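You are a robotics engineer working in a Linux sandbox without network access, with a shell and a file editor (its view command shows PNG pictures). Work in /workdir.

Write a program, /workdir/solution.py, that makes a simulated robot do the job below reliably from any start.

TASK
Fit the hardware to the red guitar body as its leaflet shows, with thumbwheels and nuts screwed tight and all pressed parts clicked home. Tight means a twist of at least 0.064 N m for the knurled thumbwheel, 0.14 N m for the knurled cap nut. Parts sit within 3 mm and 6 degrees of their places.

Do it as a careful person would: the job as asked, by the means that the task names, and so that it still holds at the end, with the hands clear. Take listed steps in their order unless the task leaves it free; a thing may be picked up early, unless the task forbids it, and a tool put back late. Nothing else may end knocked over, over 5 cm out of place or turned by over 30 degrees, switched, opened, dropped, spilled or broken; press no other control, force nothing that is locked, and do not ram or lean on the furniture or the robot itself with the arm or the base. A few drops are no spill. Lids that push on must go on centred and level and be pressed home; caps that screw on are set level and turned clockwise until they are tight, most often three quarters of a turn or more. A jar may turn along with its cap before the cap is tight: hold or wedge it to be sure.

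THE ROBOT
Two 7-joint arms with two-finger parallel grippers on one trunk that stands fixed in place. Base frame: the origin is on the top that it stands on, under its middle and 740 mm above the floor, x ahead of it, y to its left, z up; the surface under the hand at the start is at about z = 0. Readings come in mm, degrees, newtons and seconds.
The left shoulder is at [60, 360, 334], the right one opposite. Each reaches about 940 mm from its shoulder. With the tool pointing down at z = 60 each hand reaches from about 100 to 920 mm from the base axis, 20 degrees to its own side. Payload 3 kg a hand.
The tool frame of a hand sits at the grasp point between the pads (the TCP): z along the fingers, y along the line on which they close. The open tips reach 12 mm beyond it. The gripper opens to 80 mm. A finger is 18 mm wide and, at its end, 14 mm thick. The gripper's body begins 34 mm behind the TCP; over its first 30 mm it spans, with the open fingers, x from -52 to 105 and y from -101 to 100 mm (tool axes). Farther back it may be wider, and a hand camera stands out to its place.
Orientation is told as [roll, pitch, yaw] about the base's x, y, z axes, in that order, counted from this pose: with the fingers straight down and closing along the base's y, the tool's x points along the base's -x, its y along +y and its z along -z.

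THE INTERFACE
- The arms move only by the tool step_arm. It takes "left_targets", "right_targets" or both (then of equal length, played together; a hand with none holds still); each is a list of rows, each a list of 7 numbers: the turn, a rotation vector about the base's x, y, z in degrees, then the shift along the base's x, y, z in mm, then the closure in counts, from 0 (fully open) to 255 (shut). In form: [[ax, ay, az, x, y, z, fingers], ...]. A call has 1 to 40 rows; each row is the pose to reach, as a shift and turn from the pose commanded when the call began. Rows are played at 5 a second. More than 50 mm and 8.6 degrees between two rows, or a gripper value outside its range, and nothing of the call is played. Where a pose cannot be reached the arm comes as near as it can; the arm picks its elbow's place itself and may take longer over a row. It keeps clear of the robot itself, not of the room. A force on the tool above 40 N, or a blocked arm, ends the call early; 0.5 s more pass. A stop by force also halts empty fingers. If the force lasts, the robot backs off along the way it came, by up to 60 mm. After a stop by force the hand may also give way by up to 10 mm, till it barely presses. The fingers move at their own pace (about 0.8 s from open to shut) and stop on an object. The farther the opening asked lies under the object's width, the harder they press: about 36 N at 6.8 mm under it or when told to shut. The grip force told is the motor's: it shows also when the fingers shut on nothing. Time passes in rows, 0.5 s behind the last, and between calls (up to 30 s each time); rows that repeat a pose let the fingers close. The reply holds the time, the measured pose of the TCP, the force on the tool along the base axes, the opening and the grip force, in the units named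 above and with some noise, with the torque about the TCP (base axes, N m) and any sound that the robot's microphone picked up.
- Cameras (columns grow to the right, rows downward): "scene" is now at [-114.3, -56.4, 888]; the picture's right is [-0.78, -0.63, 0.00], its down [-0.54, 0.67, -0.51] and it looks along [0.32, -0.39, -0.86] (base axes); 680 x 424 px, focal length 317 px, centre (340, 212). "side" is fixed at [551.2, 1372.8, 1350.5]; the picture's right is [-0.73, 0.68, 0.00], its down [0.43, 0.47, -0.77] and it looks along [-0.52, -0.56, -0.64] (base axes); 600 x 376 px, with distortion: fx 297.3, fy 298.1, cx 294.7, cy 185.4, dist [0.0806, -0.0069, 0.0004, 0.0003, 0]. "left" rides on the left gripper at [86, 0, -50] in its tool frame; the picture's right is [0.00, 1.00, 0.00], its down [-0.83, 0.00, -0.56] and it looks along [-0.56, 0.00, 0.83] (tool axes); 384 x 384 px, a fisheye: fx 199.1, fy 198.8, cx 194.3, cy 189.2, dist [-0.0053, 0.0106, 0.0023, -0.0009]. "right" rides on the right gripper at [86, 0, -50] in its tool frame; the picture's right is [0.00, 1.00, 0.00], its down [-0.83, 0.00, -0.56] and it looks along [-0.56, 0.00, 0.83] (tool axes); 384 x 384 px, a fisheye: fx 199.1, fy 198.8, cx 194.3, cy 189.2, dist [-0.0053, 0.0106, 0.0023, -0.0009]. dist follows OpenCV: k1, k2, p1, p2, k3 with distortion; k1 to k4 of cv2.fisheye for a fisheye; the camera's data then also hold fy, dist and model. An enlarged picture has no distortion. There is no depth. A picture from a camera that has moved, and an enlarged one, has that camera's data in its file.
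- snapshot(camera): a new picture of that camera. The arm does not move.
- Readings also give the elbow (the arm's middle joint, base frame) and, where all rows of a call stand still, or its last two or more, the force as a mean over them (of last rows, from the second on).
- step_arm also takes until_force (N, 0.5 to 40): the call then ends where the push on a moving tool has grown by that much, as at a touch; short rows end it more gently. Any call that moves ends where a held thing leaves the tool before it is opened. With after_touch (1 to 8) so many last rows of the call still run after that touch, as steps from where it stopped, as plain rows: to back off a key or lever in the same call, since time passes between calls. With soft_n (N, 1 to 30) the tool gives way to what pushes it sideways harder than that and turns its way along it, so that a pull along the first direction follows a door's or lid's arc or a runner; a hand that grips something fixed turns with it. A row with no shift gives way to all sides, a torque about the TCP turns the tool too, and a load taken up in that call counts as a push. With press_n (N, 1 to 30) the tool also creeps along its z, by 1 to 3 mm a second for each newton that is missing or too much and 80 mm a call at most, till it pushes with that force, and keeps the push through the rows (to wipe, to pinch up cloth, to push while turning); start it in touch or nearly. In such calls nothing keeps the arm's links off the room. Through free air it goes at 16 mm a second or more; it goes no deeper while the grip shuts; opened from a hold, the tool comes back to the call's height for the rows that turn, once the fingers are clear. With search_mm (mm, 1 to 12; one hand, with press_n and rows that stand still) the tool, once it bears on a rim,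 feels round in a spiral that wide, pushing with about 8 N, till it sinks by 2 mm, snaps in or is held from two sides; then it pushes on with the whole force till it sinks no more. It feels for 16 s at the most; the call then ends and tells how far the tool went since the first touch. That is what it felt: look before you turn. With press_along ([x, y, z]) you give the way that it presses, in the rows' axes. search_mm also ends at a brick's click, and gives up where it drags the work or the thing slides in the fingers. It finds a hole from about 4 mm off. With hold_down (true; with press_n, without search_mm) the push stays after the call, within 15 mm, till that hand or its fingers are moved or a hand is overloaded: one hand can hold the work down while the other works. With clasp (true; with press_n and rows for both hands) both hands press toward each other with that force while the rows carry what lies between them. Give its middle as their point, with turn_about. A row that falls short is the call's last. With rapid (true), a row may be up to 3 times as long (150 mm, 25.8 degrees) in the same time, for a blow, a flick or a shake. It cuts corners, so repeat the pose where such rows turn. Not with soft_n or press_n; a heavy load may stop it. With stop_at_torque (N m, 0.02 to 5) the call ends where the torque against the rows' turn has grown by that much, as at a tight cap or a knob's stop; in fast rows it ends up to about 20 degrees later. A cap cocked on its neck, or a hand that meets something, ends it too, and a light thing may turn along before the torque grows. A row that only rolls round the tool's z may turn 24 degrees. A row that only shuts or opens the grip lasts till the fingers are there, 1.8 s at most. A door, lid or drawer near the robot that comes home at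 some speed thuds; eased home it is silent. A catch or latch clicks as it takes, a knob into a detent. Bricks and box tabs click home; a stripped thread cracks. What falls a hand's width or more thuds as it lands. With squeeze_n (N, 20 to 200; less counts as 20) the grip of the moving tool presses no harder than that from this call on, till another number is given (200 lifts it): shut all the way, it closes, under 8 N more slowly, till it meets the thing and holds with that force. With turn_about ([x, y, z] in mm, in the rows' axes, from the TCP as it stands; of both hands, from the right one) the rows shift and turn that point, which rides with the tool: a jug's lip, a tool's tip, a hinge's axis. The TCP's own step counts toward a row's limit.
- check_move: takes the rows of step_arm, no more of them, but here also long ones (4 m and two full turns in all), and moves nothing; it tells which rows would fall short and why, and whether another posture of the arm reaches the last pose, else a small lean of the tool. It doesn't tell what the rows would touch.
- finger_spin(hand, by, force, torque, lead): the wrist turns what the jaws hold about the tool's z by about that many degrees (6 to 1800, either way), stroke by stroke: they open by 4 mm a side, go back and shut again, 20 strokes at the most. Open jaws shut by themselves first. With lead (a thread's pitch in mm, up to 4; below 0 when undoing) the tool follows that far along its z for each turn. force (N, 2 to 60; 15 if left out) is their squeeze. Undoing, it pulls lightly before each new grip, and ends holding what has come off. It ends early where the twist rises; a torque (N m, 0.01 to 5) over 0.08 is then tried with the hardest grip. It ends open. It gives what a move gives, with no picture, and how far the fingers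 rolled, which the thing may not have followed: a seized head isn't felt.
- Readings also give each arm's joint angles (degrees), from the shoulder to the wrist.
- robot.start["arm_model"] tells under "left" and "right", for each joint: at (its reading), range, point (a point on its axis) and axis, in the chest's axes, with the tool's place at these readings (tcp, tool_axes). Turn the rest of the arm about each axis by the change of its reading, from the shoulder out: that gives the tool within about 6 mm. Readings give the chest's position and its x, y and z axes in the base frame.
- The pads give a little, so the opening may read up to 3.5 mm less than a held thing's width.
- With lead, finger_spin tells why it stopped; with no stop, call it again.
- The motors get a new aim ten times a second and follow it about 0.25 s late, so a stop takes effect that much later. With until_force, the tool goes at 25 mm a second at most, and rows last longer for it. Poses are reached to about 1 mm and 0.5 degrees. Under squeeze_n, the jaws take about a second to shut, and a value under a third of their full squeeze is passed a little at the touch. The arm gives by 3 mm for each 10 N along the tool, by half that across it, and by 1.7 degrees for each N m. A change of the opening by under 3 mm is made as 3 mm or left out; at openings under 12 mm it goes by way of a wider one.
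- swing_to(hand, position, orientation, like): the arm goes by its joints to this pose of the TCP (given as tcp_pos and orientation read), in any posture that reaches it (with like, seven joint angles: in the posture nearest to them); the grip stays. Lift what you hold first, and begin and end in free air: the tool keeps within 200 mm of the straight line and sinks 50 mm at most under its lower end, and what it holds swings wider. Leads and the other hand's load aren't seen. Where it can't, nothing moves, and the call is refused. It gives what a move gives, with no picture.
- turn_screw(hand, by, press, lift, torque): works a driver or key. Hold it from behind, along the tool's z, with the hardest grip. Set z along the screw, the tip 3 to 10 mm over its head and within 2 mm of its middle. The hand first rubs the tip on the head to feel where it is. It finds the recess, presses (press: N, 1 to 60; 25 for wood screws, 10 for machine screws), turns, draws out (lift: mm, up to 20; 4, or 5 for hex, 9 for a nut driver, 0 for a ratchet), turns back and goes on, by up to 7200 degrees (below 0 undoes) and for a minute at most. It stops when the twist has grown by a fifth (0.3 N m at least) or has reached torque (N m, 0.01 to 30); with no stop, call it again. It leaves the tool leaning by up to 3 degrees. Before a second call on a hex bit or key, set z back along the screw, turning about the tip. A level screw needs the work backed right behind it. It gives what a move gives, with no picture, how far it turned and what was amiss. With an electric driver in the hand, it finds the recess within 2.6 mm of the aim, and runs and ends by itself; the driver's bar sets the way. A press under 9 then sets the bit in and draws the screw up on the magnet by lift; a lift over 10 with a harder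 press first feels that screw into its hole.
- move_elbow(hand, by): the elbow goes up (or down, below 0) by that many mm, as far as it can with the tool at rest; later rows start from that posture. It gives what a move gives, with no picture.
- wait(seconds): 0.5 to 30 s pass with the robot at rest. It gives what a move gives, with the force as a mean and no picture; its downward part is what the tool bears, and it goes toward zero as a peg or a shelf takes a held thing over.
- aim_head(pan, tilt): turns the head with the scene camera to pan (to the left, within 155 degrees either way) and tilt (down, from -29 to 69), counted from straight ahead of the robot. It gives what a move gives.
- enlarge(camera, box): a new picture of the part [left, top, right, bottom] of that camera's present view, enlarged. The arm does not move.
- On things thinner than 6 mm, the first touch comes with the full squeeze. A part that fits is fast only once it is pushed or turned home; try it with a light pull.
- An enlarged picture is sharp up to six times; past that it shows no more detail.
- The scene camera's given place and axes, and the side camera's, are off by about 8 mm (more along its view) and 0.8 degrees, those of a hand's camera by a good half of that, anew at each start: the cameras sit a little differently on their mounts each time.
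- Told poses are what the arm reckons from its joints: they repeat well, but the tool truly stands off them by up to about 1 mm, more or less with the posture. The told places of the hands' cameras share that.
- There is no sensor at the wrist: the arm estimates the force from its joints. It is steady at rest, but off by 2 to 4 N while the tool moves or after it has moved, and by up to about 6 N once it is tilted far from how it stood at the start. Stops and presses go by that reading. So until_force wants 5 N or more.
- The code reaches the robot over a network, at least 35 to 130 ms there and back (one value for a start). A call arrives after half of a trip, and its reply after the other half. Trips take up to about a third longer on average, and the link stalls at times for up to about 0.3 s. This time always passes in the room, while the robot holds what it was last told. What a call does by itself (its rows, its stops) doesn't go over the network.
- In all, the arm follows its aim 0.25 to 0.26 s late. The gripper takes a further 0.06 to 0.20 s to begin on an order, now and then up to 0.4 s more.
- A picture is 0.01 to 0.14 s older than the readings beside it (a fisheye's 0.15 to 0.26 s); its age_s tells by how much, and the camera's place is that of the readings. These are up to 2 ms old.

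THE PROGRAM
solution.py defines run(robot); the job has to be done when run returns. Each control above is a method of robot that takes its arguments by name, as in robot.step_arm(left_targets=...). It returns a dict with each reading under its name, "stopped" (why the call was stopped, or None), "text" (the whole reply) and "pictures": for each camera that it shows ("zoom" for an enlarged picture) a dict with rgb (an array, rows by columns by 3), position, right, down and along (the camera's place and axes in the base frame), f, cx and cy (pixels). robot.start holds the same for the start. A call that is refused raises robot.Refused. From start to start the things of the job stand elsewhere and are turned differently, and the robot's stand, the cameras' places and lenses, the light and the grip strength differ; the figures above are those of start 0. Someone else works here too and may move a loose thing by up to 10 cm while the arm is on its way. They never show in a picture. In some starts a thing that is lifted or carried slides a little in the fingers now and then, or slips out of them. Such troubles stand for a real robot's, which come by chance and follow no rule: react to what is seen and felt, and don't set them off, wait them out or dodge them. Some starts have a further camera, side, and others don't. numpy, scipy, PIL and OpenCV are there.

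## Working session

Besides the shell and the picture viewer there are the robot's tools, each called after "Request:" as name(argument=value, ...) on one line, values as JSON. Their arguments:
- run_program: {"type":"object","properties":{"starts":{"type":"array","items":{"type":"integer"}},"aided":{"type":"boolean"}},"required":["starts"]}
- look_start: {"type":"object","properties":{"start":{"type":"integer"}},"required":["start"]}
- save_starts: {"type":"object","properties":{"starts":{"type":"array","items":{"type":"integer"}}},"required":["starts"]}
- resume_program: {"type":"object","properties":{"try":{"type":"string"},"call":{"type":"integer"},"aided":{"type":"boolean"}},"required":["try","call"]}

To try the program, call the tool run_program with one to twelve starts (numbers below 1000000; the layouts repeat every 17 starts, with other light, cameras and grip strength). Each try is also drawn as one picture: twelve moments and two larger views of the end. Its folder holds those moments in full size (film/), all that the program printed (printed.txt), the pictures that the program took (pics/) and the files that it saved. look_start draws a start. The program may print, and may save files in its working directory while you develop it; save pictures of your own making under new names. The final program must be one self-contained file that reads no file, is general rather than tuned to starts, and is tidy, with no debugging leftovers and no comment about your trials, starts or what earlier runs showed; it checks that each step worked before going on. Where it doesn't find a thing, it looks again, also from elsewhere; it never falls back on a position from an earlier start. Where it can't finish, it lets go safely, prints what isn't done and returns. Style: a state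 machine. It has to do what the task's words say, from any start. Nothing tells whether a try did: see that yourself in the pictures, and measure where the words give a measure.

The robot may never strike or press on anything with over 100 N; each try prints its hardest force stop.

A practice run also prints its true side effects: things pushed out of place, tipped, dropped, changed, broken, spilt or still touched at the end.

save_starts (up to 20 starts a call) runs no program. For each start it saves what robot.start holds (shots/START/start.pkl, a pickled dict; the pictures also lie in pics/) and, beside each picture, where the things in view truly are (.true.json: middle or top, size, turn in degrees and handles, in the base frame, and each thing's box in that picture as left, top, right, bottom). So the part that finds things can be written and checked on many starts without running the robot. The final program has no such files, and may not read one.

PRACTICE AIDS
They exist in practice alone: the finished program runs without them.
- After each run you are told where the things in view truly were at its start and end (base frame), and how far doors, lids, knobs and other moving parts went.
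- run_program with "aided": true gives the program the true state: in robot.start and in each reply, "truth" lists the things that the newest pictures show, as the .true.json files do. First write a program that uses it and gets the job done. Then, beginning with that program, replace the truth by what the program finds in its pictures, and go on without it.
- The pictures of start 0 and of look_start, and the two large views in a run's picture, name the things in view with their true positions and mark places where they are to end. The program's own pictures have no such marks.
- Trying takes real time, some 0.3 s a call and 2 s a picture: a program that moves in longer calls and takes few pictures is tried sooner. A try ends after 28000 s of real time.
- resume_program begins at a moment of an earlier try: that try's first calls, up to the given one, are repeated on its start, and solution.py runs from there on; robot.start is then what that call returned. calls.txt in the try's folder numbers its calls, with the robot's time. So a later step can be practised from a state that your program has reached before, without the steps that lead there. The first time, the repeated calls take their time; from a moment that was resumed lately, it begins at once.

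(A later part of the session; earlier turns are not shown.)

```bash
cd /workdir && cat src/50_arm.py
```

```text
# ---------------------------------------------------------------------------------- the arms

class Arm:
    """Plans and makes the moves of one arm, and takes the pictures of its camera."""

    TRAVEL_FLOOR = 88        # all that travels stays above the guitar and what is fitted to it
    STROKE = 96              # how far the wrist rolls at a time to turn a screw
    WOUND_UP = -93           # the last joint's angle at the start of such a stroke
    JOINT_COST = np.array([1, 1, 1, 1, 0.7, 0.5, 0.25])
    PARKED = {"right": (0, -45, 0, 95, 0, 90, 0), "left": (-62, -40, 0, 145, 0, 75, 0)}

    def __init__(self, robot, side, room):
        self.robot, self.side, self.room = robot, side, room
        self.kinematics = Kinematics(robot.start, side)
        self.foot = self.kinematics.shoulder[:2, 3]
        room.arm_feet.append(self.foot)
        self.lens = robot.start["pictures"][side]
        self.reply = robot.start
        self.error = np.zeros(9)
        self.calibrated = False
        self.other = None
        self.rest = self.joints      # how this arm stands while the other one works
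        self.arrival = self.joints   # where its last journey ended
        self.way = UP                # how the hand gets back up from where it works
        self.closure = 0
        self.settled = True
        self.snapped = False
        self.refused = []            # postures that the robot would not take
        self.load = np.zeros((0, 3))
        self.skin = np.vstack([box_skin(low, high, 30) for low, high in hand_boxes(80)[1:8]])
        self.random = np.random.default_rng(0)

    def read(self, name):
        return self.reply[f"{self.side}_{name}"]

    @property
    def tool(self):
        roll, pitch, yaw = self.read("orientation")
        return pose(*self.read("tcp_pos"), yaw=yaw, pitch=pitch, roll=roll) @ FINGERS_DOWN

    @property
    def joints(self):
        return np.array(self.read("joint angles"), float)

    # -- planning

    def carrying(self, load=np.zeros((0, 3))):
        """This arm as it would plan with another load, or with none."""
        arm = copy.copy(self)
        arm.load = load
        return arm

    def bulk(self):
        """Centres and radii of balls that cover the arm and its hand at rest."""
        frames = self.kinematics.frames(self.rest)
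        hand = carry(frames[0, -1], np.array([(0, -60, -60), (0, 60, -60), (60, 0, -55), (0, 0, -30)]))
        return np.r_[self.kinematics.balls(frames)[0], hand], np.r_[self.kinematics.BALLS[:, 4], [62] * 4]

    def clearance(self, q, travelling=True):
        """How far the arm keeps from the room, the other arm and itself, for each row of joint angles."""
        frames = self.kinematics.frames(q)
        balls, link, radius = self.kinematics.balls(frames), *self.kinematics.BALLS[:, [0, 4]].T
        hand = carry(frames[:, -1], np.r_[self.skin, self.load])
        points = np.concatenate([balls[:, link > 1], hand], 1)
        radii = np.r_[radius[link > 1], np.zeros(hand.shape[1])]
        outer = np.r_[link[link > 1] > 5, np.ones(hand.shape[1], bool)]
        others, other_radii = self.other.bulk()
        links = radii > 0
        free = [(self.room.distance(points) - radii - np.where(outer, 3, 10) * links)[:, links | travelling].min(1),
                (points[..., 2] - radii - self.TRAVEL_FLOOR)[:, ~outer | travelling].min(1),
                ball_gap(points, radii, others[None], other_radii) - (22 if travelling else 8),
                ball_gap(points[:, outer], radii[outer], balls[:, link < 3], radius[link < 3]),
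                ball_gap(balls[:, link == 5], radius[link == 5], balls[:, link < 3], radius[link < 3]) - 20]
        return np.min(free, 0)

    def from_refused(self, q):
        return np.min([np.linalg.norm((q - bad) * self.JOINT_COST, axis=-1) for bad in self.refused], 0, initial=99)

    def hover(self, tools):
        """The height of the TCP at which a journey begins or ends with the tool turned like this."""
        return self.TRAVEL_FLOOR + 16 - (tools[..., 2, :3] @ np.r_[self.skin, self.load].T).min(-1)

    def plan(self, first, *onward, rolling=False):
        """The best posture at `first` from which the tool can go on through the other poses, and its cost.

        With the upper arm upright and the elbow turned aside the arm is unsteady. Rolling the wrist to and fro makes
        any turned elbow drift there, unless the wrist is bent over backward.
        """
        postures = self.kinematics.postures(first, 2)
        last = (first, *onward)[-1][:3, 3]
        cramped = np.linalg.norm(last[:2] - self.foot) < 215 and last[2] < 45    # no room to bend the wrist over
        q = postures = postures[(np.abs(postures[:, 4]) < (115 if cramped else 160)) & (self.from_refused(postures) > 8)]
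        if not len(q):
            return None, np.inf
        free, slack = self.clearance(q), self.kinematics.room_to_limits(q)
        for T in onward:
            good = free > 3
            if not good.any():
                return None, np.inf
            postures, free, slack = postures[good], free[good], slack[good]
            q, reached = self.kinematics.follow(q[good], T)
            free = np.minimum(free, np.where(reached, self.clearance(q, travelling=False), -1))
            slack = np.minimum(slack, self.kinematics.room_to_limits(q))
        upright = np.where(rolling & (np.abs(q[:, 4]) < 110), 4, np.exp(-(q[:, 1] / 12) ** 2))
        cost = (0.3 * np.linalg.norm((postures - self.joints) * self.JOINT_COST, axis=1)
                + 0.4 * np.abs(postures[:, [0, 2, 4]]).sum(1) + 2 * np.maximum(0, 16 - free)
                + np.interp(self.kinematics.room_to_limits(q), (2, 6, 12), (130, 30, 0)) + 4 * np.maximum(0, 9 - slack)
                + 100 * upright * np.sin(np.radians(q[:, 2])) ** 2 + 0.3 * rolling * np.abs(q[:, 6] - self.WOUND_UP))
        cost[(free <= 3) | (slack <= 2)] = np.inf
        return (postures[cost.argmin()], cost.min()) if np.isfinite(cost.min()) else (None, np.inf)

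    def passable(self, a, b):
        """Whether the joints can go straight from a to b; ends that lie close to something may be left."""
        length = np.abs((b - a) * self.JOINT_COST).max()
        share = np.linspace(0, 1, 3 + int(length / 2))
        path = a + share[:, None] * (b - a)
        return all((free >= np.minimum(free[0] + share * length / 4, free[-1] + (1 - share) * length / 4).clip(max=9) - 1).all()
                   for free in (self.clearance(path), self.from_refused(path) + 0 * share))

    def route(self, goal):
        """Postures that lead to the goal, or None: a tree is grown from each end until the two meet."""
        trees = [[[self.joints]], [[goal]]]
        low, high = self.kinematics.low + 6, self.kinematics.high - 6
        meeting = [trees[0][0], trees[1][0]]
        for attempt in range(4000):
            if meeting and self.passable(meeting[0][-1], meeting[1][-1]):
                return self.shorten(meeting[0] + meeting[1][::-1])
            share = self.random.random()
            aim = self.joints + share * (goal - self.joints) + self.random.normal(0, min(90, 12 + attempt / 3), 7)
            aim, meeting = np.clip(aim, low, high), None
            branch = self.nearest(trees[attempt % 2], aim)
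            step = aim - branch[-1]
            new = branch[-1] + step * min(1, 45 / np.linalg.norm(step * self.JOINT_COST))
            if self.clearance(new)[0] > 8 and self.passable(branch[-1], new):
                trees[attempt % 2].append(branch + [new])
                meeting = [self.nearest(tree, new) for tree in trees]
        return None

    def nearest(self, tree, q):
        return tree[np.linalg.norm((np.array([branch[-1] for branch in tree]) - q) * self.JOINT_COST, axis=1).argmin()]

    def shorten(self, path):
        short = [path[0]]
        while len(path) > 1:
            far = next(k for k in range(len(path) - 1, 0, -1) if k == 1 or self.passable(path[0], path[k]))
            path = path[far:]
            short.append(path[0])
        return short

    # -- moving

    def call(self, name, **arguments):
        try:
            self.reply = getattr(self.robot, name)(**arguments)
        except self.robot.Refused as refusal:
            raise Setback(f"{name} was refused: {refusal}")
        self.settled = name == "wait"
        self.snapped |= "snap" in self.reply["text"].partition("heard")[2]
        return self.reply["stopped"]

    def settle(self):
        if not self.settled:
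            self.call("wait", seconds=0.5)

    def swing(self, q):
        """One stage of a journey; False if the robot will not take that posture.

        What the robot refuses is done in halves, and a last short piece in a straight line, which needs less room.
        """
        T = self.kinematics.frames(q)[0, -1]
        angles = Rotation.from_matrix((T @ FINGERS_DOWN)[:3, :3]).as_euler("xyz", degrees=True)
        try:
            stopped = self.call("swing_to", hand=self.side, position=T[:3, 3].tolist(), orientation=angles.tolist(),
                                like=q.tolist())
        except Setback:
            if np.abs(q - self.joints).max() > 12:
                return self.swing((self.joints + q) / 2) and self.swing(q)
            stopped = self.move(T, pace=20)
        if stopped:
            raise Setback(f"the swing was stopped: {stopped}")
        reached, meant = self.kinematics.balls(self.kinematics.frames([self.joints, q]))
        off = np.linalg.norm(reached - meant, axis=1)[self.kinematics.BALLS[:, 0] > 2]
        if off.max() > 70 or off[-1] > 15:
            self.refused.append(q)
            return False
        return True

    def journey(self, goal):
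        """Swings to a posture through free air, in stages short enough to stay on the checked path; False if it cannot."""
        for _ in range(6):
            path, stages = self.from_refused(goal) > 4 and self.route(goal), []
            if not path:
                break
            for a, b in zip(path, path[1:]):
                stages += list(np.linspace(a, b, 2 + int(np.abs((b - a) * self.JOINT_COST).max() / 45))[1:])
            if all(self.swing(q) for q in stages):
                self.arrival, self.way = goal, UP
                self.settle()
                return True
        return False

    def travel(self, goal):
        if not self.journey(goal):
            raise Setback(f"the {self.side} arm cannot swing there")

    def go(self, T):
        """Travels to a tool pose; False if the arm cannot."""
        posture, _ = self.plan(T)
        return posture is not None and self.journey(posture)

    def park(self):
        self.rest = np.array(self.PARKED[self.side], float)
        self.travel(self.rest)

    def rows(self, target, pace, start=None):
        start = self.tool if start is None else start
        step = np.r_[turn_between(start, target), target[:3, 3] - start[:3, 3]]
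        count = int(np.ceil(max(np.linalg.norm(step[3:]) / pace, np.linalg.norm(step[:3]) / 7, 1)))
        return [[*(step * k / count).tolist(), self.closure] for k in range(1, count + 1)]

    def play(self, rows, **options):
        return self.call("step_arm", **{f"{self.side}_targets": rows}, **options)

    def move(self, target, pace=30, **options):
        """Moves the tool in a straight line at `pace` mm a row; returns why it stopped, if it did."""
        while True:
            rows = self.rows(target, pace)
            stopped = self.play(rows[:40], **options)
            if stopped or len(rows) <= 40:
                return stopped

    def glide(self, target, pace=30):
        """A straight move that has to get there untouched."""
        stopped = self.move(target, pace)
        if stopped or np.linalg.norm(self.tool[:3, 3] - target[:3, 3]) > 12:
            raise Setback(f"the move fell short: {stopped or 'out of reach'}")

    def ease(self, target, pace=30, within=0.25):
        """Moves the tool to a pose and takes up what the motors fall short by."""
        for _ in range(4):
            self.settle()
            if (np.linalg.norm(self.tool[:3, 3] - target[:3, 3]) < 4 * within
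                    and max(apart(self.tool, target), np.linalg.norm(turn_between(self.tool, target))) < within):
                break
            self.glide(target, pace)

    def rise(self, by=np.inf):
        """Draws the hand back up; if the arm cannot do that in a straight line, to where its last journey ended."""
        height = min(self.hover(self.tool), self.tool[2, 3] + by)
        if self.tool[2, 3] < height - 1:
            stopped = self.move(pose(*(height - self.tool[2, 3]) * self.way) @ self.tool, pace=15)
            if stopped or (self.tool[2, 3] < height - 12 and not self.swing(self.arrival)):
                raise Setback(f"the hand does not get up: {stopped or 'out of reach'}")

    def press(self, force, rows=8, **options):
        return self.play([[0, 0, 0, 0, 0, 0, self.closure]] * rows, press_n=force, **options)

    def relax(self):
        """Takes back the push that is left after a touch or a press."""
        self.settle()
        if self.read("ft_force")[2] > 6:
            self.move(raised(self.tool, 0.3 * (self.read("ft_force")[2] - 2)), pace=3)

    def set_gap(self, gap):
        self.closure = int(np.clip(round(255 * (1 - gap / 80)), 0, 255))
        self.play([[0, 0, 0, 0, 0, 0, self.closure]])

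    # -- looking

    def look(self, point, half):
        """A picture that reaches about `half` mm round a point."""
        self.settle()
        local = carry(inverse(self.tool @ CAMERA @ twist(self.error[:6])), np.array(point, float))
        corners = (local[:2] + half * np.linalg.norm(local) / local[2] * np.array([(-1, -1), (-1, 1), (1, -1), (1, 1)]))
        off_axis = np.linalg.norm(corners, axis=1, keepdims=True)
        pixels = self.lens["f"] * unit(corners) * np.arctan2(off_axis, local[2]) + (self.lens["cx"], self.lens["cy"])
        size = self.lens["rgb"].shape[0]
        side = int(np.clip(np.ptp(pixels, axis=0).mean(), size / 6, size))
        left, top = np.clip(np.round(pixels.mean(0) - side / 2), 0, size - side).astype(int).tolist()
        reply = self.robot.enlarge(camera=self.side, box=[left, top, left + side, top + side])
        return View(reply["pictures"]["zoom"], self.error, self.read("finger_gap"))

    def in_sight(self, q, point):
        """Whether the camera sees a point past the room and both arms."""
        frames = self.kinematics.frames(q)
        eye = (frames[0, -1] @ CAMERA)[:3, 3]
        ray = (eye + np.linspace(0.1, 0.9, 17)[:, None] * (point - eye))[None]
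        own = self.kinematics.BALLS[:, 0] < 5
        others, radii = self.other.bulk()
        return min(self.room.distance(ray).min() + 10, ball_gap(ray, np.zeros(17), others[None], radii)[0],
                   ball_gap(ray, np.zeros(17), self.kinematics.balls(frames)[:, own], self.kinematics.BALLS[own, 4])[0]) > 0

    def face(self, point, distance, yaws=range(-135, 181, 45), pitch=24, toward=UP):
        """Takes the camera to where it looks at a point, as nearly from the side `toward` as it can; False if it cannot."""
        point, best, chosen = np.array(point, float), np.inf, None
        rays = [toward] + [pose(yaw=bearing, pitch=slant)[:3, 2] for slant in (15, 30, 45) for bearing in range(0, 360, 45)]
        for off, ray in sorted(zip(np.degrees(np.arccos(np.minimum(np.dot(rays, toward), 1))), rays), key=lambda ray: ray[0]):
            for yaw in yaws:
                if 4 * off >= best:
                    break
                aim = twist((0, 0, 0, *np.degrees(np.arccos(ray[2])) * unit(np.cross(UP, ray))))
                camera = aim @ pose(yaw=yaw, pitch=pitch) @ FINGERS_DOWN @ CAMERA
                camera[:3, 3] = point + distance * ray
                q, cost = self.plan(camera @ inverse(CAMERA))
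                cost += 4 * off
                if cost < best and self.in_sight(q, point):
                    best, chosen = cost, q
        return chosen is not None and self.journey(chosen)


def ball_gap(points, radii, centres, centre_radii):
    """The least gap between two sets of balls, for each row."""
    square = dot(points, points)[:, :, None] + dot(centres, centres)[:, None] - 2 * points @ np.swapaxes(centres, 1, 2)
    return (np.sqrt(np.maximum(square, 0)) - radii[:, None] - centre_radii).min((1, 2))
```

```bash
cd /workdir && cat src/60_grasp.py
```

```text
# ---------------------------------------------------------------------------------- choosing grasps

@dataclass
class Grasp:
    """A way to take a part, or with `push` a way to nudge it: the tool's pose in the part's frame, and its opening.

    A nudge meets the part's side or, as a `drag`, its crown; with an `arc` to follow, it rolls the part over.
    The arm and its posture are filled in once it is chosen.
    """
    grip: Grip
    tool: np.ndarray
    gap: float
    cost: float
    push: np.ndarray = None
    drag: bool = False
    arc: np.ndarray = None
    arm: Arm = None
    posture: np.ndarray = None


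def way_out(room, tools):
    """The tool's shift for each mm that it rises: straight up, but near an arm's foot also outward, along the pads."""
    offsets = tools[..., None, :2, 3] - room.arm_feet
    distances = np.linalg.norm(offsets, axis=-1, keepdims=True)
    outward = (offsets / distances * (distances < 270)).sum(-2)
    along = unit(tools[..., :2, 0])
    slope = np.maximum(0.35, dot(outward, tools[..., :2, 2]) / tools[..., 2, 2])
    sideways = (slope * dot(outward, along))[..., None] * along
    return np.concatenate([sideways, np.ones_like(sideways[..., :1])], -1)


def backed(room, tools, height):
    """Tool poses, drawn back on their way out by a height."""
    tools = tools.copy()
    tools[..., :3, 3] += np.asarray(height)[..., None] * way_out(room, tools)
    return tools


def way_in(arm, tools):
    """The poses from the end of a journey down to the tool's pose."""
    return [backed(arm.room, tools, np.maximum(arm.hover(tools) - tools[..., 2, 3], 42)), backed(arm.room, tools, 35), tools]


def crowding(clearance):
    return np.where(clearance > 0.5, 8, 60) * np.maximum(0, 6 - clearance) ** 2


def bite(grip, tool):
    """How far into the pads a grip's faces reach, for a tool pose in the grip's frame."""
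    x, _, z = ((grip.face - tool[:3, 3]) @ tool[:3, :3]).T
    return np.minimum(9 - np.abs(x), 12 - z).max()


def make_grasp(grip, turn, x, tips, skew=0.0, pitch=0.0, aside=0.0):
    """The grasp at a grip with the hand turned, shifted along the faces, skewed and pitched.

    A hand that stands `aside` opens wider, and draws the part to its middle as it shuts.
    """
    height = tips + 4 * np.cos(np.radians(pitch)) + 9 * abs(np.sin(np.radians(pitch)))
    tool = pose(x, 0, height, yaw=skew, pitch=pitch) @ pose(z=8) @ FINGERS_DOWN
    gap = np.clip((grip.width + 18 * abs(np.sin(np.radians(skew)))) / np.cos(np.radians(skew)) + 7, 14, 80)
    aside = np.clip(aside, gap / 2 - 40, 40 - gap / 2)
    cost = 2 * abs(x) + 0.08 * pitch ** 2 + 0.25 * skew ** 2 + 3 * abs(aside) + 25 * max(0, 5.5 - bite(grip, tool)) ** 2.5
    return Grasp(grip, grip.frame @ pose(yaw=turn) @ tool @ pose(y=aside), gap + 2 * abs(aside), cost)


def end_grasps(kind):
    """The grasps at one end of a long part that let the other end stick out beyond the fingers."""
    grip = kind.grips[0]
    return [replace(make_grasp(grip, turn, grip.length / 2 - 5, 1, pitch=pitch), cost=5 * (52 - pitch))
            for pitch in (52, 48, 44, 38) for turn in (0, 180)]


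RAKES = (TAILPIECE, BRIDGE)
LONG_PARTS = (*RAKES, PANEL, RING)
FINGERTIP = box_skin(np.array((-9, 0, 12)), np.array((9, 14.5, 12)), 1.5)


def fingertips(opening):
    """Points on the fingertip that the opening's sign tells, or on both if the opening is small, and the fingers' gap."""
    if abs(opening) < 45:
        return FINGERTIP * (1, 2, 1) - (0, 14.5, 0), 0
    gap = min(abs(opening), 80)
    return (FINGERTIP + (0, gap / 2, 0)) * (1, np.sign(opening), 1), gap


def make_nudge(kind, tips, gap, drag, bearing, length, yaw, pitch, roll, x, y):
    """A stroke that moves a part with the points `tips` of the hand.

    A drag meets the part's crown at x, y; a push comes x across the part's middle, at the height y.
    """
    tool, stroke = pose(yaw=yaw, pitch=pitch, roll=roll) @ FINGERS_DOWN, pose(yaw=bearing)
    tips = carry(tool, tips)
    shift = -np.r_[tips[tips[:, 2] < tips[:, 2].min() + 8, :2].mean(0), tips[:, 2].min()]
    if drag:
        shift += (x * (kind.crown.length / 2 + 8), y * (kind.crown.width / 2 + 8), 0)
        outside = np.maximum(kind.crown.distance(tips + shift) + 2, 0)
        nearest = np.argmin(100 * outside + tips[:, 2] + 0.01 * tips @ stroke[:3, 0])
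        contact = tips[nearest] + shift
        shift[2] += kind.crown.top - contact[2]
        tipping = kind.body.distance(contact + 0.5 * kind.crown.top * stroke[:3, 0])
        cost = 60 + 150 * (not kind.symmetry) + 150 * outside[nearest] + 40 * max(0, tipping + 1) + 10 * contact[2]
    else:
        rim, normals = (points @ stroke[:2, :2] for points in kind.rim)
        back = np.flatnonzero(normals[:, 0] < -0.05)
        back = back[np.argsort(rim[back, 1])]
        shift += 12 * x * stroke[:3, 1] + (1.2 + abs(y) * (kind.body.top - 3.7)) * UP
        along, across, height = ((tips + shift) @ stroke[:3, :3]).T
        across = across + np.array([[-2.5], [0], [2.5]])
        ahead = (along - np.interp(across, rim[back, 1], rim[back, 0]) - 100 * np.maximum(height - kind.body.top + 2.2, 0)
                 - 10 * np.maximum(np.abs(across) - 0.95 * rim[back[-1], 1], 0))
        met = across[range(3), ahead.argmax(1)]
        glance = np.maximum(np.abs(np.interp(met, rim[back, 1], normals[back, 1])), np.abs(met) / kind.radius).mean()
        length = min(length, 6 + 7 / (glance + 0.02)) + 3
        shift -= (max(ahead[1].max(), along.min()) + 3) * stroke[:3, 0]
        cost = 400 * glance ** 2 + 4 * height[ahead[1].argmax()] + 150 * max(0, height.min() - kind.body.top + 3)
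    tool[:3, 3] = shift
    return Grasp(None, tool, gap, cost + 0.06 * (pitch ** 2 + roll ** 2), push=length * stroke[:3, 0], drag=drag)


def make_topple(form, side, turn):
    """The stroke with two fingertips that rolls a long part over, from its side or back toward its foot."""
    body = form.upright.body
    section = carry(form.lie, box_skin((0, -body.width / 2, body.foot), np.array((0, body.width / 2, body.top)), 0.5))
    corners, tips = carry(form.lie, form.shape.shape.corners), section[:, 2].max() - 3.5
    section = section[section[:, 2] >= tips]
    contact = section[np.argmin(side * section[:, 1] + 0.01 * section[:, 2])] * (0, 1, 1)
    start, arc = contact - (0, 3 * side, 0), [contact]
    for _ in range(int(min(lean(form.lie) - 20, 75) / 5)):
        pivot = pose(*corners[np.argmin(corners[:, 2] - 0.05 * side * corners[:, 1])])
        roll = pivot @ pose(roll=-5 * side) @ inverse(pivot)
        corners, arc = carry(roll, corners), arc + [carry(roll, arc[-1])]
    tool = pose(0, start[1] - 9 * side, tips + 12, yaw=90 + turn) @ FINGERS_DOWN
    return Grasp(None, tool, 58, 0, push=(arc[-1] - start) * (1, 1, 0), arc=np.array(arc) - start)


PITCHES = np.arange(-70, 71, 2)
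DOWNWARD = np.array([-(pose(pitch=pitch) @ FINGERS_DOWN)[2, :3] for pitch in PITCHES])   # in the tool frame


@cache
def hand_depths():
    """How far the hand reaches below the TCP at each of those pitches."""
    return (np.vstack(hand_skin()) @ DOWNWARD.T).max(0)


def righting(form, grip, held):
    """The least lean with which a held, tipped part can be set down, and the hand's pitch for that; None if it is no gain."""
    part = held @ form.lie
    leans = np.degrees(np.arccos(np.clip(-DOWNWARD @ part[:3, 2], -1, 1)))
    depths = (carry(part, form.shape.shape.corners) @ DOWNWARD.T).max(0)
    leans[(depths < hand_depths() + 1.5) | (leans > 45) & (not grip.pivot)] = np.inf
    best = np.argmin(leans + 0.4 * np.maximum(np.abs(PITCHES) - 52, 0))
    return (leans[best], PITCHES[best]) if leans[best] < lean(form.lie) else (lean(form.lie), None)


def cheapest(arm, options, tries=60, rolling=False):
    """Of (cost, tool pose, item) options, the one that the arm does best: its whole cost, posture and item."""
    best, tried = (np.inf, None, None), []
    for cost, tool, item in sorted(options, key=lambda option: option[0]):
        if cost + 40 > best[0] or len(tried) > tries:
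            break
        if any(np.abs(tool - other)[:3, :3].max() < 0.06 and apart(tool, other) < 5 for other in tried):
            continue
        posture, effort = arm.plan(*way_in(arm, tool), rolling=rolling)
        tried.append(tool)
        if cost + effort < best[0]:
            best = cost + effort, posture, item
    return best


class Approach:
    """Finds the best way to get at a part among its surroundings."""

    def __init__(self, arms, room, part, random):
        self.arms, self.room, self.part, self.random = arms, room, part, random
        self.relief = Relief(room, part.pose[:3, 3], part)

    def best_of(self, arm, grasps, surcharge=0):
        options = [(grasp.cost, self.part.pose @ grasp.tool, grasp) for grasp in grasps if grasp.cost < 1200]
        cost, posture, grasp = cheapest(arm, options)
        return replace(grasp or Grasp(None, None, 0, 0), cost=cost + surcharge, arm=arm, posture=posture)

    def to_fit(self):
        """The best grasp for fitting the part; its cost is infinite if there is none."""
        return self.best_of(self.arms[0], self.square(self.arms[0]))

    def to_move(self):
        """The best grasp for getting the part to a better place."""
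        best = self.to_fit()
        for surcharge, arm in zip((0, 100), self.arms):
            if best.cost > surcharge + 150:
                best = min(best, self.best_of(arm, self.slanted(arm), surcharge), key=lambda grasp: grasp.cost)
        return best

    def to_topple(self):
        """The best stroke for rolling a long part toward its foot, if it cannot be turned over in the hand."""
        form, best = self.part.kind, Grasp(None, None, 0, np.inf)
        if form.upright in LONG_PARTS and lean(form.lie) > 45 and abs(form.lie[2, 0]) < 0.2:
            strokes = [make_topple(form, side, turn) for side in (1, -1) for turn in (0, 180) if side * form.lie[2, 1] > -0.1]
            tools, gaps = self.part.pose @ np.array([stroke.tool for stroke in strokes]), np.full(len(strokes), 58)
            for surcharge, arm in zip((0, 100), self.arms):
                for stroke, cost in zip(strokes, self.hardship(arm, tools, gaps, None)):
                    landing = carry(self.part.pose @ pose(*1.2 * stroke.push, 0), at_height(form.rim[0], 2))
                    stroke.cost = cost + crowding(self.relief.distance(landing).min()) + 300 * (self.part.pose[2, 3] > 3)
                best = min(best, self.best_of(arm, strokes, surcharge), key=lambda grasp: grasp.cost)
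        return best

    def to_nudge(self, best):
        """The best stroke of the fingertips, unless the grasp `best` is better."""
        for surcharge, arm in zip((300, 400), self.arms):
            if best.cost > surcharge + 150:
                nudges = [nudge for drag in {False, bool(self.part.kind.crown)} for nudge in self.nudges(arm, fingertips, drag)]
                best = min(best, self.best_of(arm, nudges, surcharge), key=lambda grasp: grasp.cost)
        return best

    def to_wield(self):
        """The best grasp for using the part as a rake."""
        return self.best_of(self.arms[0], self.weigh(self.arms[0], end_grasps(self.part.kind), self.part))

    def to_rake(self, rake, held):
        """The best stroke with the far end of a held part. Each try that has left the part where it is makes it dearer."""
        skin = carry(held, rake.skin(1.5, 7))
        end, arm = skin[skin[:, 2] > skin[:, 2].max() - 22], self.arms[0].carrying(carry(held, rake.skin(8)))
        in_vain = sum(apart(place, self.part.pose) < 4 for place, _ in self.room.tried)
        return self.best_of(arm, self.nudges(arm, lambda _: (end, rake.body.width), False), 70 * in_vain)

    def is_within_grasp(self):
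        """Whether the right hand, once it is empty, will get round the part with ease."""
        arm = self.arms[0].carrying()
        return self.best_of(arm, self.slanted(arm)).cost < 280

    def elbow_room(self, tool, gap):
        """The shortest shift that frees the held part and the fingers from what they touch, or lie under."""
        rim = carry(self.part.pose, at_height(self.part.kind.body.outline()[0], self.part.kind.body.top))
        shifts = ground_grid((0, 0), 8, 2, 0).reshape(-1, 3)
        free = np.minimum(self.relief.distance(rim + shifts[:, None]).min(1),
                          self.relief.clearance(np.array([pose(*shift) for shift in shifts]) @ tool, gap))
        return shifts[np.argmax(np.minimum(free, 2) - 0.2 * np.linalg.norm(shifts, axis=1))]

    def hardship(self, arm, tools, gaps, part):
        """What tool poses cost for passing things narrowly, for being out of reach and for having been tried in vain."""
        hover, near, _ = way_in(arm, tools)
        clearance = self.relief.clearance(tools, gaps, part, arm.load)
        slanted = (np.linalg.norm(near[:, :2, 3] - tools[:, :2, 3], axis=1) > 1) & (clearance > 0)
        if slanted.any():
            passing = self.relief.clearance((tools + 0.7 * (near - tools))[slanted], gaps[slanted], load=arm.load)
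            clearance[slanted] = np.minimum(clearance[slanted], passing)
        cost = crowding(clearance) + crowding(np.minimum(arm.kinematics.reach(tools), arm.kinematics.reach(hover)) + 3)
        for place, tried in self.room.tried:
            if apart(place, self.part.pose) < 4:
                cost += 200 * np.exp(-np.square(tools - tried)[:, :3, :3].sum((1, 2)) / 0.1)
        return cost

    def weigh(self, arm, grasps, part):
        """Adds to each grasp's cost what its surroundings make it cost, also by hiding the part from the camera."""
        if not grasps:
            return []
        tools = part.pose @ np.array([grasp.tool for grasp in grasps])
        gaps, widths = np.array([(grasp.gap, grasp.grip.width) for grasp in grasps]).T
        top = carry(part.pose, part.kind.body.top * UP)
        eyes = (backed(self.room, tools, 40) @ CAMERA)[:, None, :3, 3]
        blind = self.relief.distance(top + np.arange(10, 90, 8)[:, None] * unit(eyes - top)).min(1) < 0
        shutting = np.minimum(self.relief.finger_clearance(tools, widths), self.relief.finger_clearance(tools, 0 * widths))
        costs = self.hardship(arm, tools, gaps, part) + crowding(shutting + 4)
        for grasp, cost in zip(grasps, costs + 70 * blind):
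            grasp.cost += cost
        return grasps

    def square(self, arm):
        """The grasps that serve to fit the part."""
        kind, lowest = self.part.kind, 0.9 - self.part.pose[2, 3]
        grasps = [replace(make_grasp(grip, turn, x, max(grip.tips, lowest)), cost=2 * abs(x))
                  for grip in kind.grips if grip.tips is not None
                  for turn in range(0, 360, 180 if kind.symmetry else 10) for x in {0, grip.near, -grip.near}]
        return self.weigh(arm, grasps, self.part)

    def breed(self, first, spread, make, brood=250):
        """Draws values about the first ones, then again and again about the best; keeps one for each way of the hand."""
        means, best = first, {}
        for narrowing in (1, *np.geomspace(0.5, 0.02, 11)):
            values = means + narrowing * spread * self.random.normal(size=means.shape)
            for row, grasp in zip(values, make(values)):
                way = tuple(np.round(grasp.tool[:2, :3] * (0, 3, 6)).ravel())
                if way not in best or grasp.cost < best[way][0].cost:
                    best[way] = grasp, row
            ranked = sorted(best.values(), key=lambda entry: entry[0].cost)
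            means = np.resize([row for _, row in ranked[:int(8 + 60 * narrowing)]], (brood, len(spread)))
        return [grasp for grasp, _ in ranked]

    def slanted(self, arm):
        """Grasps for a tight place, or for a part that has to be turned back up."""
        kind = self.part.kind
        grips = [grip for grip in kind.grips if abs(grip.frame[2, 1]) < 0.45]
        if not grips:
            return []

        def make(index, turn, x, rise, skew, pitch, aside):
            grip = grips[int(index)]
            tips = grip.foot + 1 + np.clip(rise, 0, 1) * (grip.top - grip.foot - 3)
            skew = np.clip(skew, -40, 40) * (grip.length > grip.width and kind is kind.upright)
            grasp = make_grasp(grip, turn, x * (grip.length + 14), tips, skew, np.clip(pitch, -56, 56),
                               aside - np.clip(aside, -10, 10))
            if kind is not kind.upright and kind.upright not in LONG_PARTS:
                grasp.cost += 6 * (max(righting(kind, grip, inverse(grasp.tool))[0], 8) - max(lean(kind.lie) - 75, 8))
            return grasp

        first = np.array([(k % len(grips), 180 * self.random.integers(2), 0, 0.3, 0, 0, 0) for k in range(1000)])
        spread = np.array([0, 120 * (not kind.symmetry), 0.3, 0.4, 18, 25, 20])
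        return self.breed(first, spread, lambda values: self.weigh(arm, [make(*row) for row in values], self.part))

    @cached_property
    def way_to_go(self):
        """A plan that tells how far the part has to slide from each cell till it lies in the open."""
        centre, room = self.part.pose[:3, 3], self.room
        grid = ground_grid(centre, 300, 3, centre[2] + 1)
        free = Relief(room, centre, self.part, cell=1).distance(grid, floor=False) - self.part.kind.body.width / 2
        in_the_open = (free > 35) & (room.distance(grid + 60 * UP) > 90) & (room.from_feet(grid) > 130)
        step = np.float32(np.where(free > -3, 3 + np.clip(6 - free, 0, 6), 300))
        far = np.float32(~in_the_open) * 1e4
        for _ in range(140):
            straight, diagonal = (cv2.erode(far, cv2.getStructuringElement(shape, (3, 3)))
                                  for shape in (cv2.MORPH_CROSS, cv2.MORPH_RECT))
            far = np.minimum(far, np.minimum(straight + step, diagonal + 1.41 * step))
        return far

    def nudges(self, arm, tips, drag):
        """Strokes along a free way that bring the part nearer to the open. `tips` gives what makes them, for an opening."""
        part, kind = self.part, self.part.kind
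        rim = carry(part.pose, at_height(kind.body.outline(4)[0], 2))
        touching = min(self.relief.distance(rim).min(), 2)

        def make(values):
            values = np.clip(values, (-90, -np.inf, 6, -np.inf, -45, -30, -1.2, -1), (90, np.inf, 90, np.inf, 45, 30, 1.2, 1))
            nudges = [make_nudge(kind, *tips(row[0]), drag, *row[1:]) for row in values]
            tools, gaps = part.pose @ np.array([nudge.tool for nudge in nudges]), np.array([nudge.gap for nudge in nudges])
            strokes = np.array([nudge.push for nudge in nudges]) @ part.pose[:3, :3].T
            slides = strokes - 3 * unit(strokes) * (not drag)
            gains = self.way_to_go[100, 100] - pick(self.way_to_go, 100 + slides[:, 1::-1] / 3)[:, 0]
            free = self.relief.distance(rim + slides[:, None] * np.linspace(0.1, 1, 7)[:, None, None, None]).min((0, 2))
            costs = (np.array([nudge.cost for nudge in nudges]) + 3000 / np.maximum(gains, 2) + 10 * np.maximum(0, 2 - gains)
                     + 100 * np.maximum(0, touching - 0.7 - free))
            worst = self.hardship(arm, tools, gaps, part)
            for share in (1, 0.5, 0.25, 0.75):
                hopeful = costs + worst < 2500
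                if hopeful.any():
                    moved = tools[hopeful]
                    moved[:, :3, 3] += share * strokes[hopeful]
                    worst[hopeful] = np.maximum(worst[hopeful], self.hardship(arm, moved, gaps[hopeful], None))
            for nudge, cost in zip(nudges, costs + worst):
                nudge.cost = cost
            return nudges

        return self.breed(np.tile((0, 0, 25, 0, 0, 0, 0, 0), (3000, 1)), np.array([60, 120, 25, 120, 18, 9, 0.5, 0.5]), make, 500)


def choose_spot(arm, taker, room, part, held, gap, uses, random):
    """A roomy place on the mat for a held part: the arm's posture above it and the part's pose there, or None for both.

    Each of the `uses` is a choice of grasps; the arm `taker` will be able to make one of each there.
    """
    centre = carry(room.guitar, np.array([0.0, 60, -GUITAR_TOP]))
    relief, body = Relief(room, centre, part, cell=2), part.kind.body

    def room_around(points):
        return np.minimum(relief.distance(points, floor=False), room.distance(points + 150 * UP) - 40)

    def ease_of(spots, grasp):
        tools = spots @ grasp.tool
        return np.minimum(relief.clearance(tools, gap), taker.kinematics.reach(tools))

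    def serves(spot):
        return all(any(ease_of(spot[None], grasp) > 2 and taker.plan(*way_in(taker, spot @ grasp.tool))[1] < 250
                       for grasp in use) for use in uses)

    middles = ground_grid(centre, (330, 420), 20, 1).reshape(-1, 3)
    middles = middles[room_around(middles) > body.width / 2 + 12]
    spots = np.array([pose(x, y, yaw=yaw) for x, y, _ in middles for yaw in range(0, 360, 30)])
    middles, around = spots[:, :3, 3], room_around(carry(spots, at_height(body.outline(15)[0], 1))).min(1)
    costs = 3 * np.maximum(0, [75 - around, np.abs(np.linalg.norm(middles[:, :2] - taker.foot, axis=1) - 520) - 190,
                               110 - middles[:, 0], 200 - room.from_feet(middles)]).sum(0)
    costs += 0.08 * np.linalg.norm(middles - part.pose[:3, 3], axis=1) + 30 * random.random(len(costs))
    order = np.argsort(costs)
    order = order[(around[order] > 12) & (arm.kinematics.reach(spots[order] @ inverse(held)) > 5)][:1500]
    for batch in np.array_split(order, 15) if len(order) > 15 else ():
        free = np.min([relief.clearance(spots[batch] @ inverse(held), gap)]
                      + [np.max([ease_of(spots[batch], grasp) for grasp in use], 0) for use in uses], 0)
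        ranked = sorted(zip((costs[batch] + crowding(free - 4))[free > 2], batch[free > 2]))[:25]
        options = ((cost, spots[k] @ inverse(held), spots[k]) for cost, k in ranked if serves(spots[k]))
        _, posture, spot = cheapest(arm, list(itertools.islice(options, 8)))
        if spot is not None:
            return posture, spot
    return None, None
```

```bash
cd /workdir && sed -n 1,380p src/70_job.py
```

```text
# ---------------------------------------------------------------------------------- the job

State = Enum("State", "START FIND_GUITAR SURVEY SIGHT SEEK INSPECT CHOOSE PLAN LOCATE NUDGE PICK RAKE SET_DOWN CARRY INSERT "
                      "SNAP RELEASE SCREW PRESS CHECK RECOVER FINISH DONE")


class Job:
    """The state machine. Each state is the method of its name and returns the next state.

    The right arm fits each part from a square grasp. A part that lies too awkwardly for that is a chore:
    either arm first moves it into the open. Where the fingers do not get round it, it is raked out with the
    end of a long part, or nudged out with the fingertips.
    """

    PATIENCE = 40        # strikes that one seat may cost
    COMFORTABLE = 350    # the highest cost of a grasp with which a part is fitted

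    def __init__(self, robot):
        self.room, self.seats = Room(), leaflet()
        self.arms = self.right, self.left = Arm(robot, "right", self.room), Arm(robot, "left", self.room)
        self.right.other, self.left.other = self.left, self.right
        self.arm = self.right
        self.random = np.random.default_rng(0)
        self.chores = []             # the last one is done first
        self.strikes = self.surveys = 0
        self.part = self.grasp = None
        self.stuck = None            # the part that is to be raked out with this one
        self.held = None             # the part's pose in the tool frame, while it is in the hand
        self.righted = False         # whether it lay tipped when it was taken
        self.misfit = False          # whether something has gone wrong since
        self.first_sight = None      # that pose as the hand's camera saw it after the grip, and how sure that was
        self.place = None            # the seat's pose as the part is turned to go in, in the guitar's frame
        self.guitar = None           # the guitar's pose as it was last seen from close above the seat
        self.inserted = False        # whether the part has been let go in its seat
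        self.fast = False            # whether it has been felt to be home or tight
        self.reworks = 0             # how often it has been pressed or screwed since

    @property
    def seat(self):
        """The first seat of the leaflet that is still empty."""
        return next((seat for seat in self.seats if not seat.done), None)

    @property
    def wanted(self):
        return Counter(seat.kind for seat in self.seats if not seat.done)

    def run(self):
        state = State.START
        while state is not State.DONE:
            try:
                following = getattr(self, state.name.lower())()
            except Setback as setback:
                print(f"{state.name}{f' ({self.part.kind.name})' if self.part else ''}: {setback}")
                self.strikes += 1
                following = State.DONE if state is State.FINISH else State.RECOVER
            state = State.FINISH if self.strikes > self.PATIENCE and following is not State.DONE else following

    # -- finding things

    def start(self):
        """Takes the left hand up and out of the way."""
        T = self.left.tool
        T[0, 3], T[2, 3] = min(T[0, 3], 400), 420
        self.left.move(T)
        self.left.park()
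        self.right.rest = np.array(Arm.PARKED["right"], float)
        return State.FIND_GUITAR

    def find_guitar(self):
        for x, y, z in ((400, -300, 380), (380, -80, 420), (340, -420, 450), (400, 150, 420)):
            if self.arm.go(pose(x, y, z, pitch=24) @ FINGERS_DOWN):
                view = self.arm.look((x - 20, y, GUITAR_TOP), 450)
                rough = spot_guitar(view)
                if rough is not None:
                    self.room.guitar, _, _ = fit_guitar([view], GUITAR_CAVITIES, rough, self.arm.error)
                    self.calibrate(self.arm, [view])
                    return State.SURVEY
        raise Setback("the guitar is not in sight")

    def survey(self):
        """Looks over the whole bench for the parts that are still to be fitted, each time from other places."""
        room, self.part = self.room, None
        self.take_up(self.right)
        self.arm.set_gap(80)
        shift = ((0, 0, 0), (-60, 80, 0), (45, 130, 0))[self.surveys % 3]
        views = [self.arm.look(point, 140) for point in self.viewpoints() + shift if self.arm.face(point, 380)]
        centre, half = carry(room.guitar, np.array([-35.0, 110, 0])), (400, 565)
        sightings = find_parts(views, room, centre, half, self.wanted)
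        fitted = [part for part in room.parts if part.fitted]
        known = [replace(part, score=0) for part in room.loose]
        room.parts = fitted + sift(sightings + known, self.wanted, fitted)
        missing = self.wanted - Counter(part.kind.upright for part in room.loose)
        for kind in missing if self.surveys else ():
            self.part = self.part or self.find_lost(kind, views, centre, half, {0, kind.rest, GUITAR_TOP}, 0.1)
        room.clutter = find_clutter(views, room, centre, half)
        self.chores = [part for kind in reversed(self.wanted) for part in room.loose
                       if part.kind.upright is kind and self.will_be_awkward(part)]
        self.surveys += 1
        if self.part:
            room.parts.append(self.part)
        else:
            room.decoys = []
        return State.INSPECT if self.part else State.CHOOSE

    def sight(self):
        """Looks at the part from close above."""
        place = self.part.pose[:3, 3]
        self.arm.set_gap(80)
        if self.arm.face(place, 240):
            view = self.arm.look(place, self.part.kind.radius + 50)
            if self.find_again(self.part, [view], 45, [place[2]]):
                self.part.sighted = True
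                return State.CHOOSE
        return State.SEEK

    def seek(self):
        """Looks from several sides round the place where the part was. It may have fallen over, or onto something."""
        part, former, views = self.part, self.part.pose[:3, 3], []
        self.take_up(self.right)
        self.arm.set_gap(80)
        points = [former, *sorted(self.viewpoints(), key=lambda point: abs(np.linalg.norm((point - former)[:2]) - 120))[:4]]
        for number, point in enumerate(points):
            if self.arm.face(point, 380):
                views.append(self.arm.look((point + former) / 2, 170))
            if number in (1, 2, 4) and views:
                floors = (0, 7, 14, 22, 30, 38, GUITAR_TOP, 57, 64) if number > 1 else {0, part.kind.upright.rest, GUITAR_TOP}
                found = self.find_lost(part.kind.upright, views, former[:2], 190, floors, 0.06 * number - 0.12)
                if found:
                    part.kind, part.pose = found.kind, found.pose
                    return State.INSPECT
        self.room.parts.remove(part)
        self.strikes += 3
        return State.SURVEY

    def inspect(self):
        """Looks at the part from close above and from three sides, to tell for sure that it is there and how it lies."""
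        part, views = self.part, []
        self.take_up(self.right)
        self.arm.set_gap(80)
        middle = carry(part.pose, part.kind.height / 2 * UP)
        for toward in (UP, *((part.pose @ pose(yaw=yaw, pitch=35))[:3, 2] for yaw in (90, 0, -90))):
            if self.arm.face(middle, 230, toward=unit(toward * (1, 1, 0) + abs(toward[2]) * UP)):
                views.append(self.arm.look(middle, part.kind.upright.radius + 45))
        found = study(views, self.room, part, self.random) if views else part
        if merit(found, [other for other in self.room.parts if other is not part]) < -0.08 - 0.005 * self.strikes:
            self.room.decoys.append(replace(part))
            self.strikes += 1
            return State.SEEK
        part.kind, part.pose, part.sighted = found.kind, found.pose, True
        if self.lies_in_seat():
            self.chores = [chore for chore in self.chores if chore is not part]
            self.guitar, self.inserted, self.fast, self.reworks = self.room.guitar, True, False, 0
            return State.SCREW if self.seat.torque else State.PRESS
        if part.kind is not part.kind.upright:
            print(f"The {part.kind.name} lies tipped by {lean(part.kind.lie):.0f} degrees.")
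        if part not in self.chores and (part.kind is not part.kind.upright or part.pose[2, 3] > part.kind.rest + 1):
            self.chores.append(part)
        return State.CHOOSE

    # -- choosing what to do

    def choose(self):
        """Takes on the next chore, or else the part for the next seat that is easiest to get."""
        self.chores = [part for part in self.chores if part.tries <= 10]
        self.part, self.stuck = self.chores[-1] if self.chores else None, None
        if self.part:
            return State.PLAN if self.part.sighted else State.SIGHT
        if not self.seat:
            return State.FINISH
        options = [(Approach(self.arms, self.room, part, self.random).to_fit(), part)
                   for part in self.room.loose if part.kind.upright is self.seat.kind]
        if not options:
            print(f"The {self.seat.kind.name} has not been found.")
            self.strikes += 7
            return State.SURVEY
        self.grasp, self.part = min(options, key=lambda option: (option[0].cost, option[1].tries))
        if self.grasp.cost < self.COMFORTABLE + 20 * self.strikes:
            return State.LOCATE
        self.part.tries = min(self.part.tries, 5)
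        self.chores.append(self.part)
        self.strikes += 3
        return State.CHOOSE

    def plan(self):
        """Finds a way to move an awkward part. If there is none, its nearest neighbour has to go first."""
        part = self.part
        part.tries += 1
        approach = Approach(self.arms, self.room, part, self.random)
        self.grasp = approach.to_topple()
        if self.grasp.cost < 400:
            return State.LOCATE
        self.grasp = min(self.grasp, approach.to_move(), key=lambda grasp: grasp.cost - 300 * (grasp.arc is None))
        rakes = [other for other in self.room.loose if other.kind in RAKES and other not in self.chores and other.tries < 4]
        nudge = approach.to_nudge(self.grasp)
        if self.grasp.cost > 450 and rakes:
            grasp, rake = min(((Approach(self.arms, self.room, rake, self.random).to_wield(), rake) for rake in rakes),
                              key=lambda option: option[0].cost + 200 * (option[1].kind is BRIDGE))
            if approach.to_rake(rake.kind, inverse((grasp if grasp.grip else end_grasps(rake.kind)[0]).tool)).cost < nudge.cost:
                self.grasp, self.part, self.stuck = grasp, rake, part
                self.chores.append(rake)
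                part.tries -= grasp.cost > self.COMFORTABLE
                return State.CHOOSE if grasp.cost > self.COMFORTABLE else State.LOCATE
        self.grasp = nudge
        if np.isfinite(self.grasp.cost):
            return State.LOCATE
        gaps = {other: other.kind.body.distance(carry(inverse(other.pose) @ part.pose, part.kind.probes)).min()
                for other in self.room.loose if not other.tries and other not in self.chores}
        if min(gaps.values(), default=np.inf) < 80:
            self.chores.append(min(gaps, key=gaps.get))
        else:
            part.tries += 3
        return State.CHOOSE

    def locate(self):
        """Goes above the part and finds exactly where it lies."""
        arm, part = self.grasp.arm, self.part
        self.room.tried.append((part.pose, part.pose @ self.grasp.tool))
        self.take_up(arm)
        arm.travel(self.grasp.posture)
        arm.set_gap(self.grasp.gap)
        arm.way = way_out(self.room, part.pose @ self.grasp.tool)
        views = self.look_closer([])
        arm.glide(backed(self.room, part.pose @ self.grasp.tool, 35))
        self.look_closer(views)
        part.sighted = False
        return State.PICK if self.grasp.push is None else State.NUDGE

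    # -- moving parts

    def nudge(self):
        """Pushes or drags the part out of its corner with the fingertips, or rolls it over."""
        self.stroke(self.part, self.grasp, 3 * self.grasp.drag)
        may_tip = self.grasp.arc is not None or (self.grasp.drag and not self.part.kind.upright.symmetry)
        return State.INSPECT if may_tip else State.SIGHT

    def pick(self):
        arm, part, grasp = self.arm, self.part, self.grasp
        short = self.reach_down(part.pose @ grasp.tool)
        if short > 2 and not (self.chores and bite(grasp.grip, inverse(part.pose @ grasp.grip.frame) @ arm.tool) > 2.5):
            raise Setback("the hand did not get down to it")
        arm.set_gap(0)
        if not self.is_holding():
            raise Setback(f"the fingers shut to {arm.read('finger_gap')} mm")
        self.held, self.misfit = gripped(part, grasp.grip, arm.tool), False
        aside = Approach(self.arms, self.room, part, self.random).elbow_room(arm.tool, grasp.grip.width)
        self.righted = part.kind is not part.kind.upright
        if self.righted:
            self.turn_up()
        self.first_sight = self.see_held(self.held)
        if aside.any():
            arm.move(pose(*aside) @ arm.tool, pace=3, until_force=12)
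        arm.load = carry(self.held, part.kind.skin(8))
        arm.rise()
        return State.RAKE if self.stuck else State.SET_DOWN if self.chores else State.CARRY

    def rake(self):
        """Pushes the stuck part toward the open with the far end of the held one, till the fingers can get at it."""
        arm, part = self.arm, self.stuck
        for number in range(9):
            place = part.pose[:3, 3]
            if not (arm.face(place, 250, pitch=0) and self.follow_slide()
                    and self.find_again(part, [arm.look(place, part.kind.radius + 50)], 45, [place[2]])):
                break
            approach = Approach(self.arms, self.room, part, self.random)
            if approach.is_within_grasp():
                break
            stroke = approach.to_rake(self.part.kind, self.held)
            if stroke.cost > (900 if number else 1e4):
                break
            self.room.tried.append((part.pose, part.pose @ stroke.tool))
            arm.travel(stroke.posture)
            self.stroke(part, stroke, 1.5)
        part.sighted = False
        return State.SET_DOWN

    def set_down(self):
        """Puts the part in a roomy place, from where it can be taken squarely."""
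        arm, part, grip = self.arm, self.part, self.part.kind.upright.grips[0]
        gap = np.clip(self.grasp.grip.width + (20 if self.righted else 7), 14, 80)
        uses = [[make_grasp(grip, turn, 0, max(grip.tips, 1)) for turn in (0, 180)]]
        if part.kind in RAKES and len(self.chores) > 1:
            uses.append(end_grasps(part.kind)[2:4])
        for self.held, uses in ((self.held, uses), (self.held, uses[:1]), (inverse(self.grasp.tool), uses[:1])):
            posture, spot = choose_spot(arm, self.right.carrying(), self.room, part, self.held, gap, uses, self.random)
            if spot is not None:
                break
        else:
            posture, spot = self.grasp.posture, part.pose
        arm.travel(posture)
        self.follow_slide()
        tool = spot @ inverse(self.held)
        arm.glide(raised(tool, 35))
        if not arm.move(raised(tool, 6), pace=5, until_force=8):
            arm.move(raised(tool, -1.5), pace=1.5, until_force=8)
        if arm.tool[2, 3] > tool[2, 3] + 5 and not self.misfit:
            self.room.clutter.append(carry(spot, at_height(part.kind.rim[0], 30)))
            raise Setback("something lies where it was to go")
        self.let_go(gap)
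        part.pose = spot
        self.chores = [chore for chore in self.chores if chore is not part]
        arm.rise()
        return State.INSPECT if self.righted or self.misfit else State.CHOOSE

    def carry(self):
        """Brings the part above its seat, turned so that the hand has the most room there."""
        arm, seat = self.arm, self.seat
        places = seat.pose @ offsets(yaw=seat.kind.turns(15))
        tools = self.room.guitar @ raised(places, seat.catch) @ inverse(self.held)
        posture, best = self.best_at_seat(tools, self.grasp.grip.width + 4)
        if posture is None or lean(tools[0] @ FINGERS_DOWN) > 8:
            self.chores.append(self.part)
            self.strikes += 3
            raise Setback("it cannot be fitted as it lies in the fingers")
        arm.travel(posture)
        self.place = places[best]
        self.guitar = self.room.guitar
        return State.INSERT

    # -- fitting parts

    def insert(self):
        """Lines the part up by eye and lowers it till it rests."""
        arm, seat = self.arm, self.seat
        arm.ease(raised(self.seated_tool(), seat.entry + 12), within=0.6)
        if not self.follow_slide():
            raise Setback("it has shifted in the fingers")
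        self.see_guitar()
        seated = self.seated_tool()
        arm.ease(raised(seated, seat.entry + 3), pace=10)
        arm.snapped = False
        tips = FINGERTIP + (0, self.grasp.grip.width / 2, 0)
        lowest = GUITAR_TOP + 0.7 - carry(seated, np.r_[tips, tips * (1, -1, 1)])[:, 2].min()
        arm.move(raised(seated, max(-3, lowest)), pace=1.5, until_force=9)
        highest = max(seat.catch, lowest) + min(2.5, (seat.entry - seat.catch) / 2)
        if self.height() > highest and self.is_holding() and not arm.snapped:
            arm.press(8, rows=5, search_mm=4)
        if not arm.snapped and (self.height() > highest or not self.is_holding()):
            raise Setback(f"it sticks {self.height():.1f} mm above its seat")
        return State.SNAP if seat.press and seat.kind is not RING and lowest < 0 else State.RELEASE

    def snap(self):
        """Pushes the held part home."""
        for force in (12, 20, 27):
            if not self.arm.snapped:
                self.arm.press(force)
        return State.RELEASE

    def release(self):
        seat = self.seat
        self.let_go(max(12.5, self.grasp.grip.width + (8 if seat.torque else 4)))
        self.part.pose, self.inserted, self.reworks = self.room.guitar @ self.place, True, 0
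        self.fast = self.arm.snapped if seat.press else not seat.torque
        return State.CHECK if self.fast else State.SCREW if seat.torque else State.PRESS

    def screw(self):
        """Spins the wheel or nut down its thread till it is tight. One that has bound too high is first undone a turn."""
        arm, seat, grip = self.arm, self.seat, seat.kind.grips[0]
        axis = pose(*(self.guitar @ seat.pose)[:3, 3] + (grip.tips + 13.5) * UP)
        self.reworks += 1
        if arm.tool[2, 3] > axis[2, 3] + 20:
            arm.set_gap(grip.width + 8)
            self.come_above(axis, 30, 10)
        for way in [-1] * 4 * self.fast + [1] * 36:
            wind_up = np.clip(arm.joints[6] - Arm.WOUND_UP - Arm.STROKE * (way < 0), -170, 170)
            arm.ease(axis @ pose(yaw=heading(arm.tool @ FINGERS_DOWN) + wind_up) @ FINGERS_DOWN, pace=8, within=0.7)
            stopped = arm.call("finger_spin", hand=arm.side, by=way * Arm.STROKE, force=30, lead=0.8 * way,
                               torque=seat.torque * (1 if way > 0 else 2))
            if arm.read("finger_gap") < grip.width + 6:
                arm.set_gap(grip.width + 8)
            self.fast = way > 0 and "twist" in (stopped or "")
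            if self.fast:
                break
        return State.CHECK

    def press(self):
        """Feels for the part from above with the fingertips, and presses it home."""
        arm, seat = self.arm, self.seat
        x, y, yaw, gap = seat.press or (0, 0, 0, 0)
```

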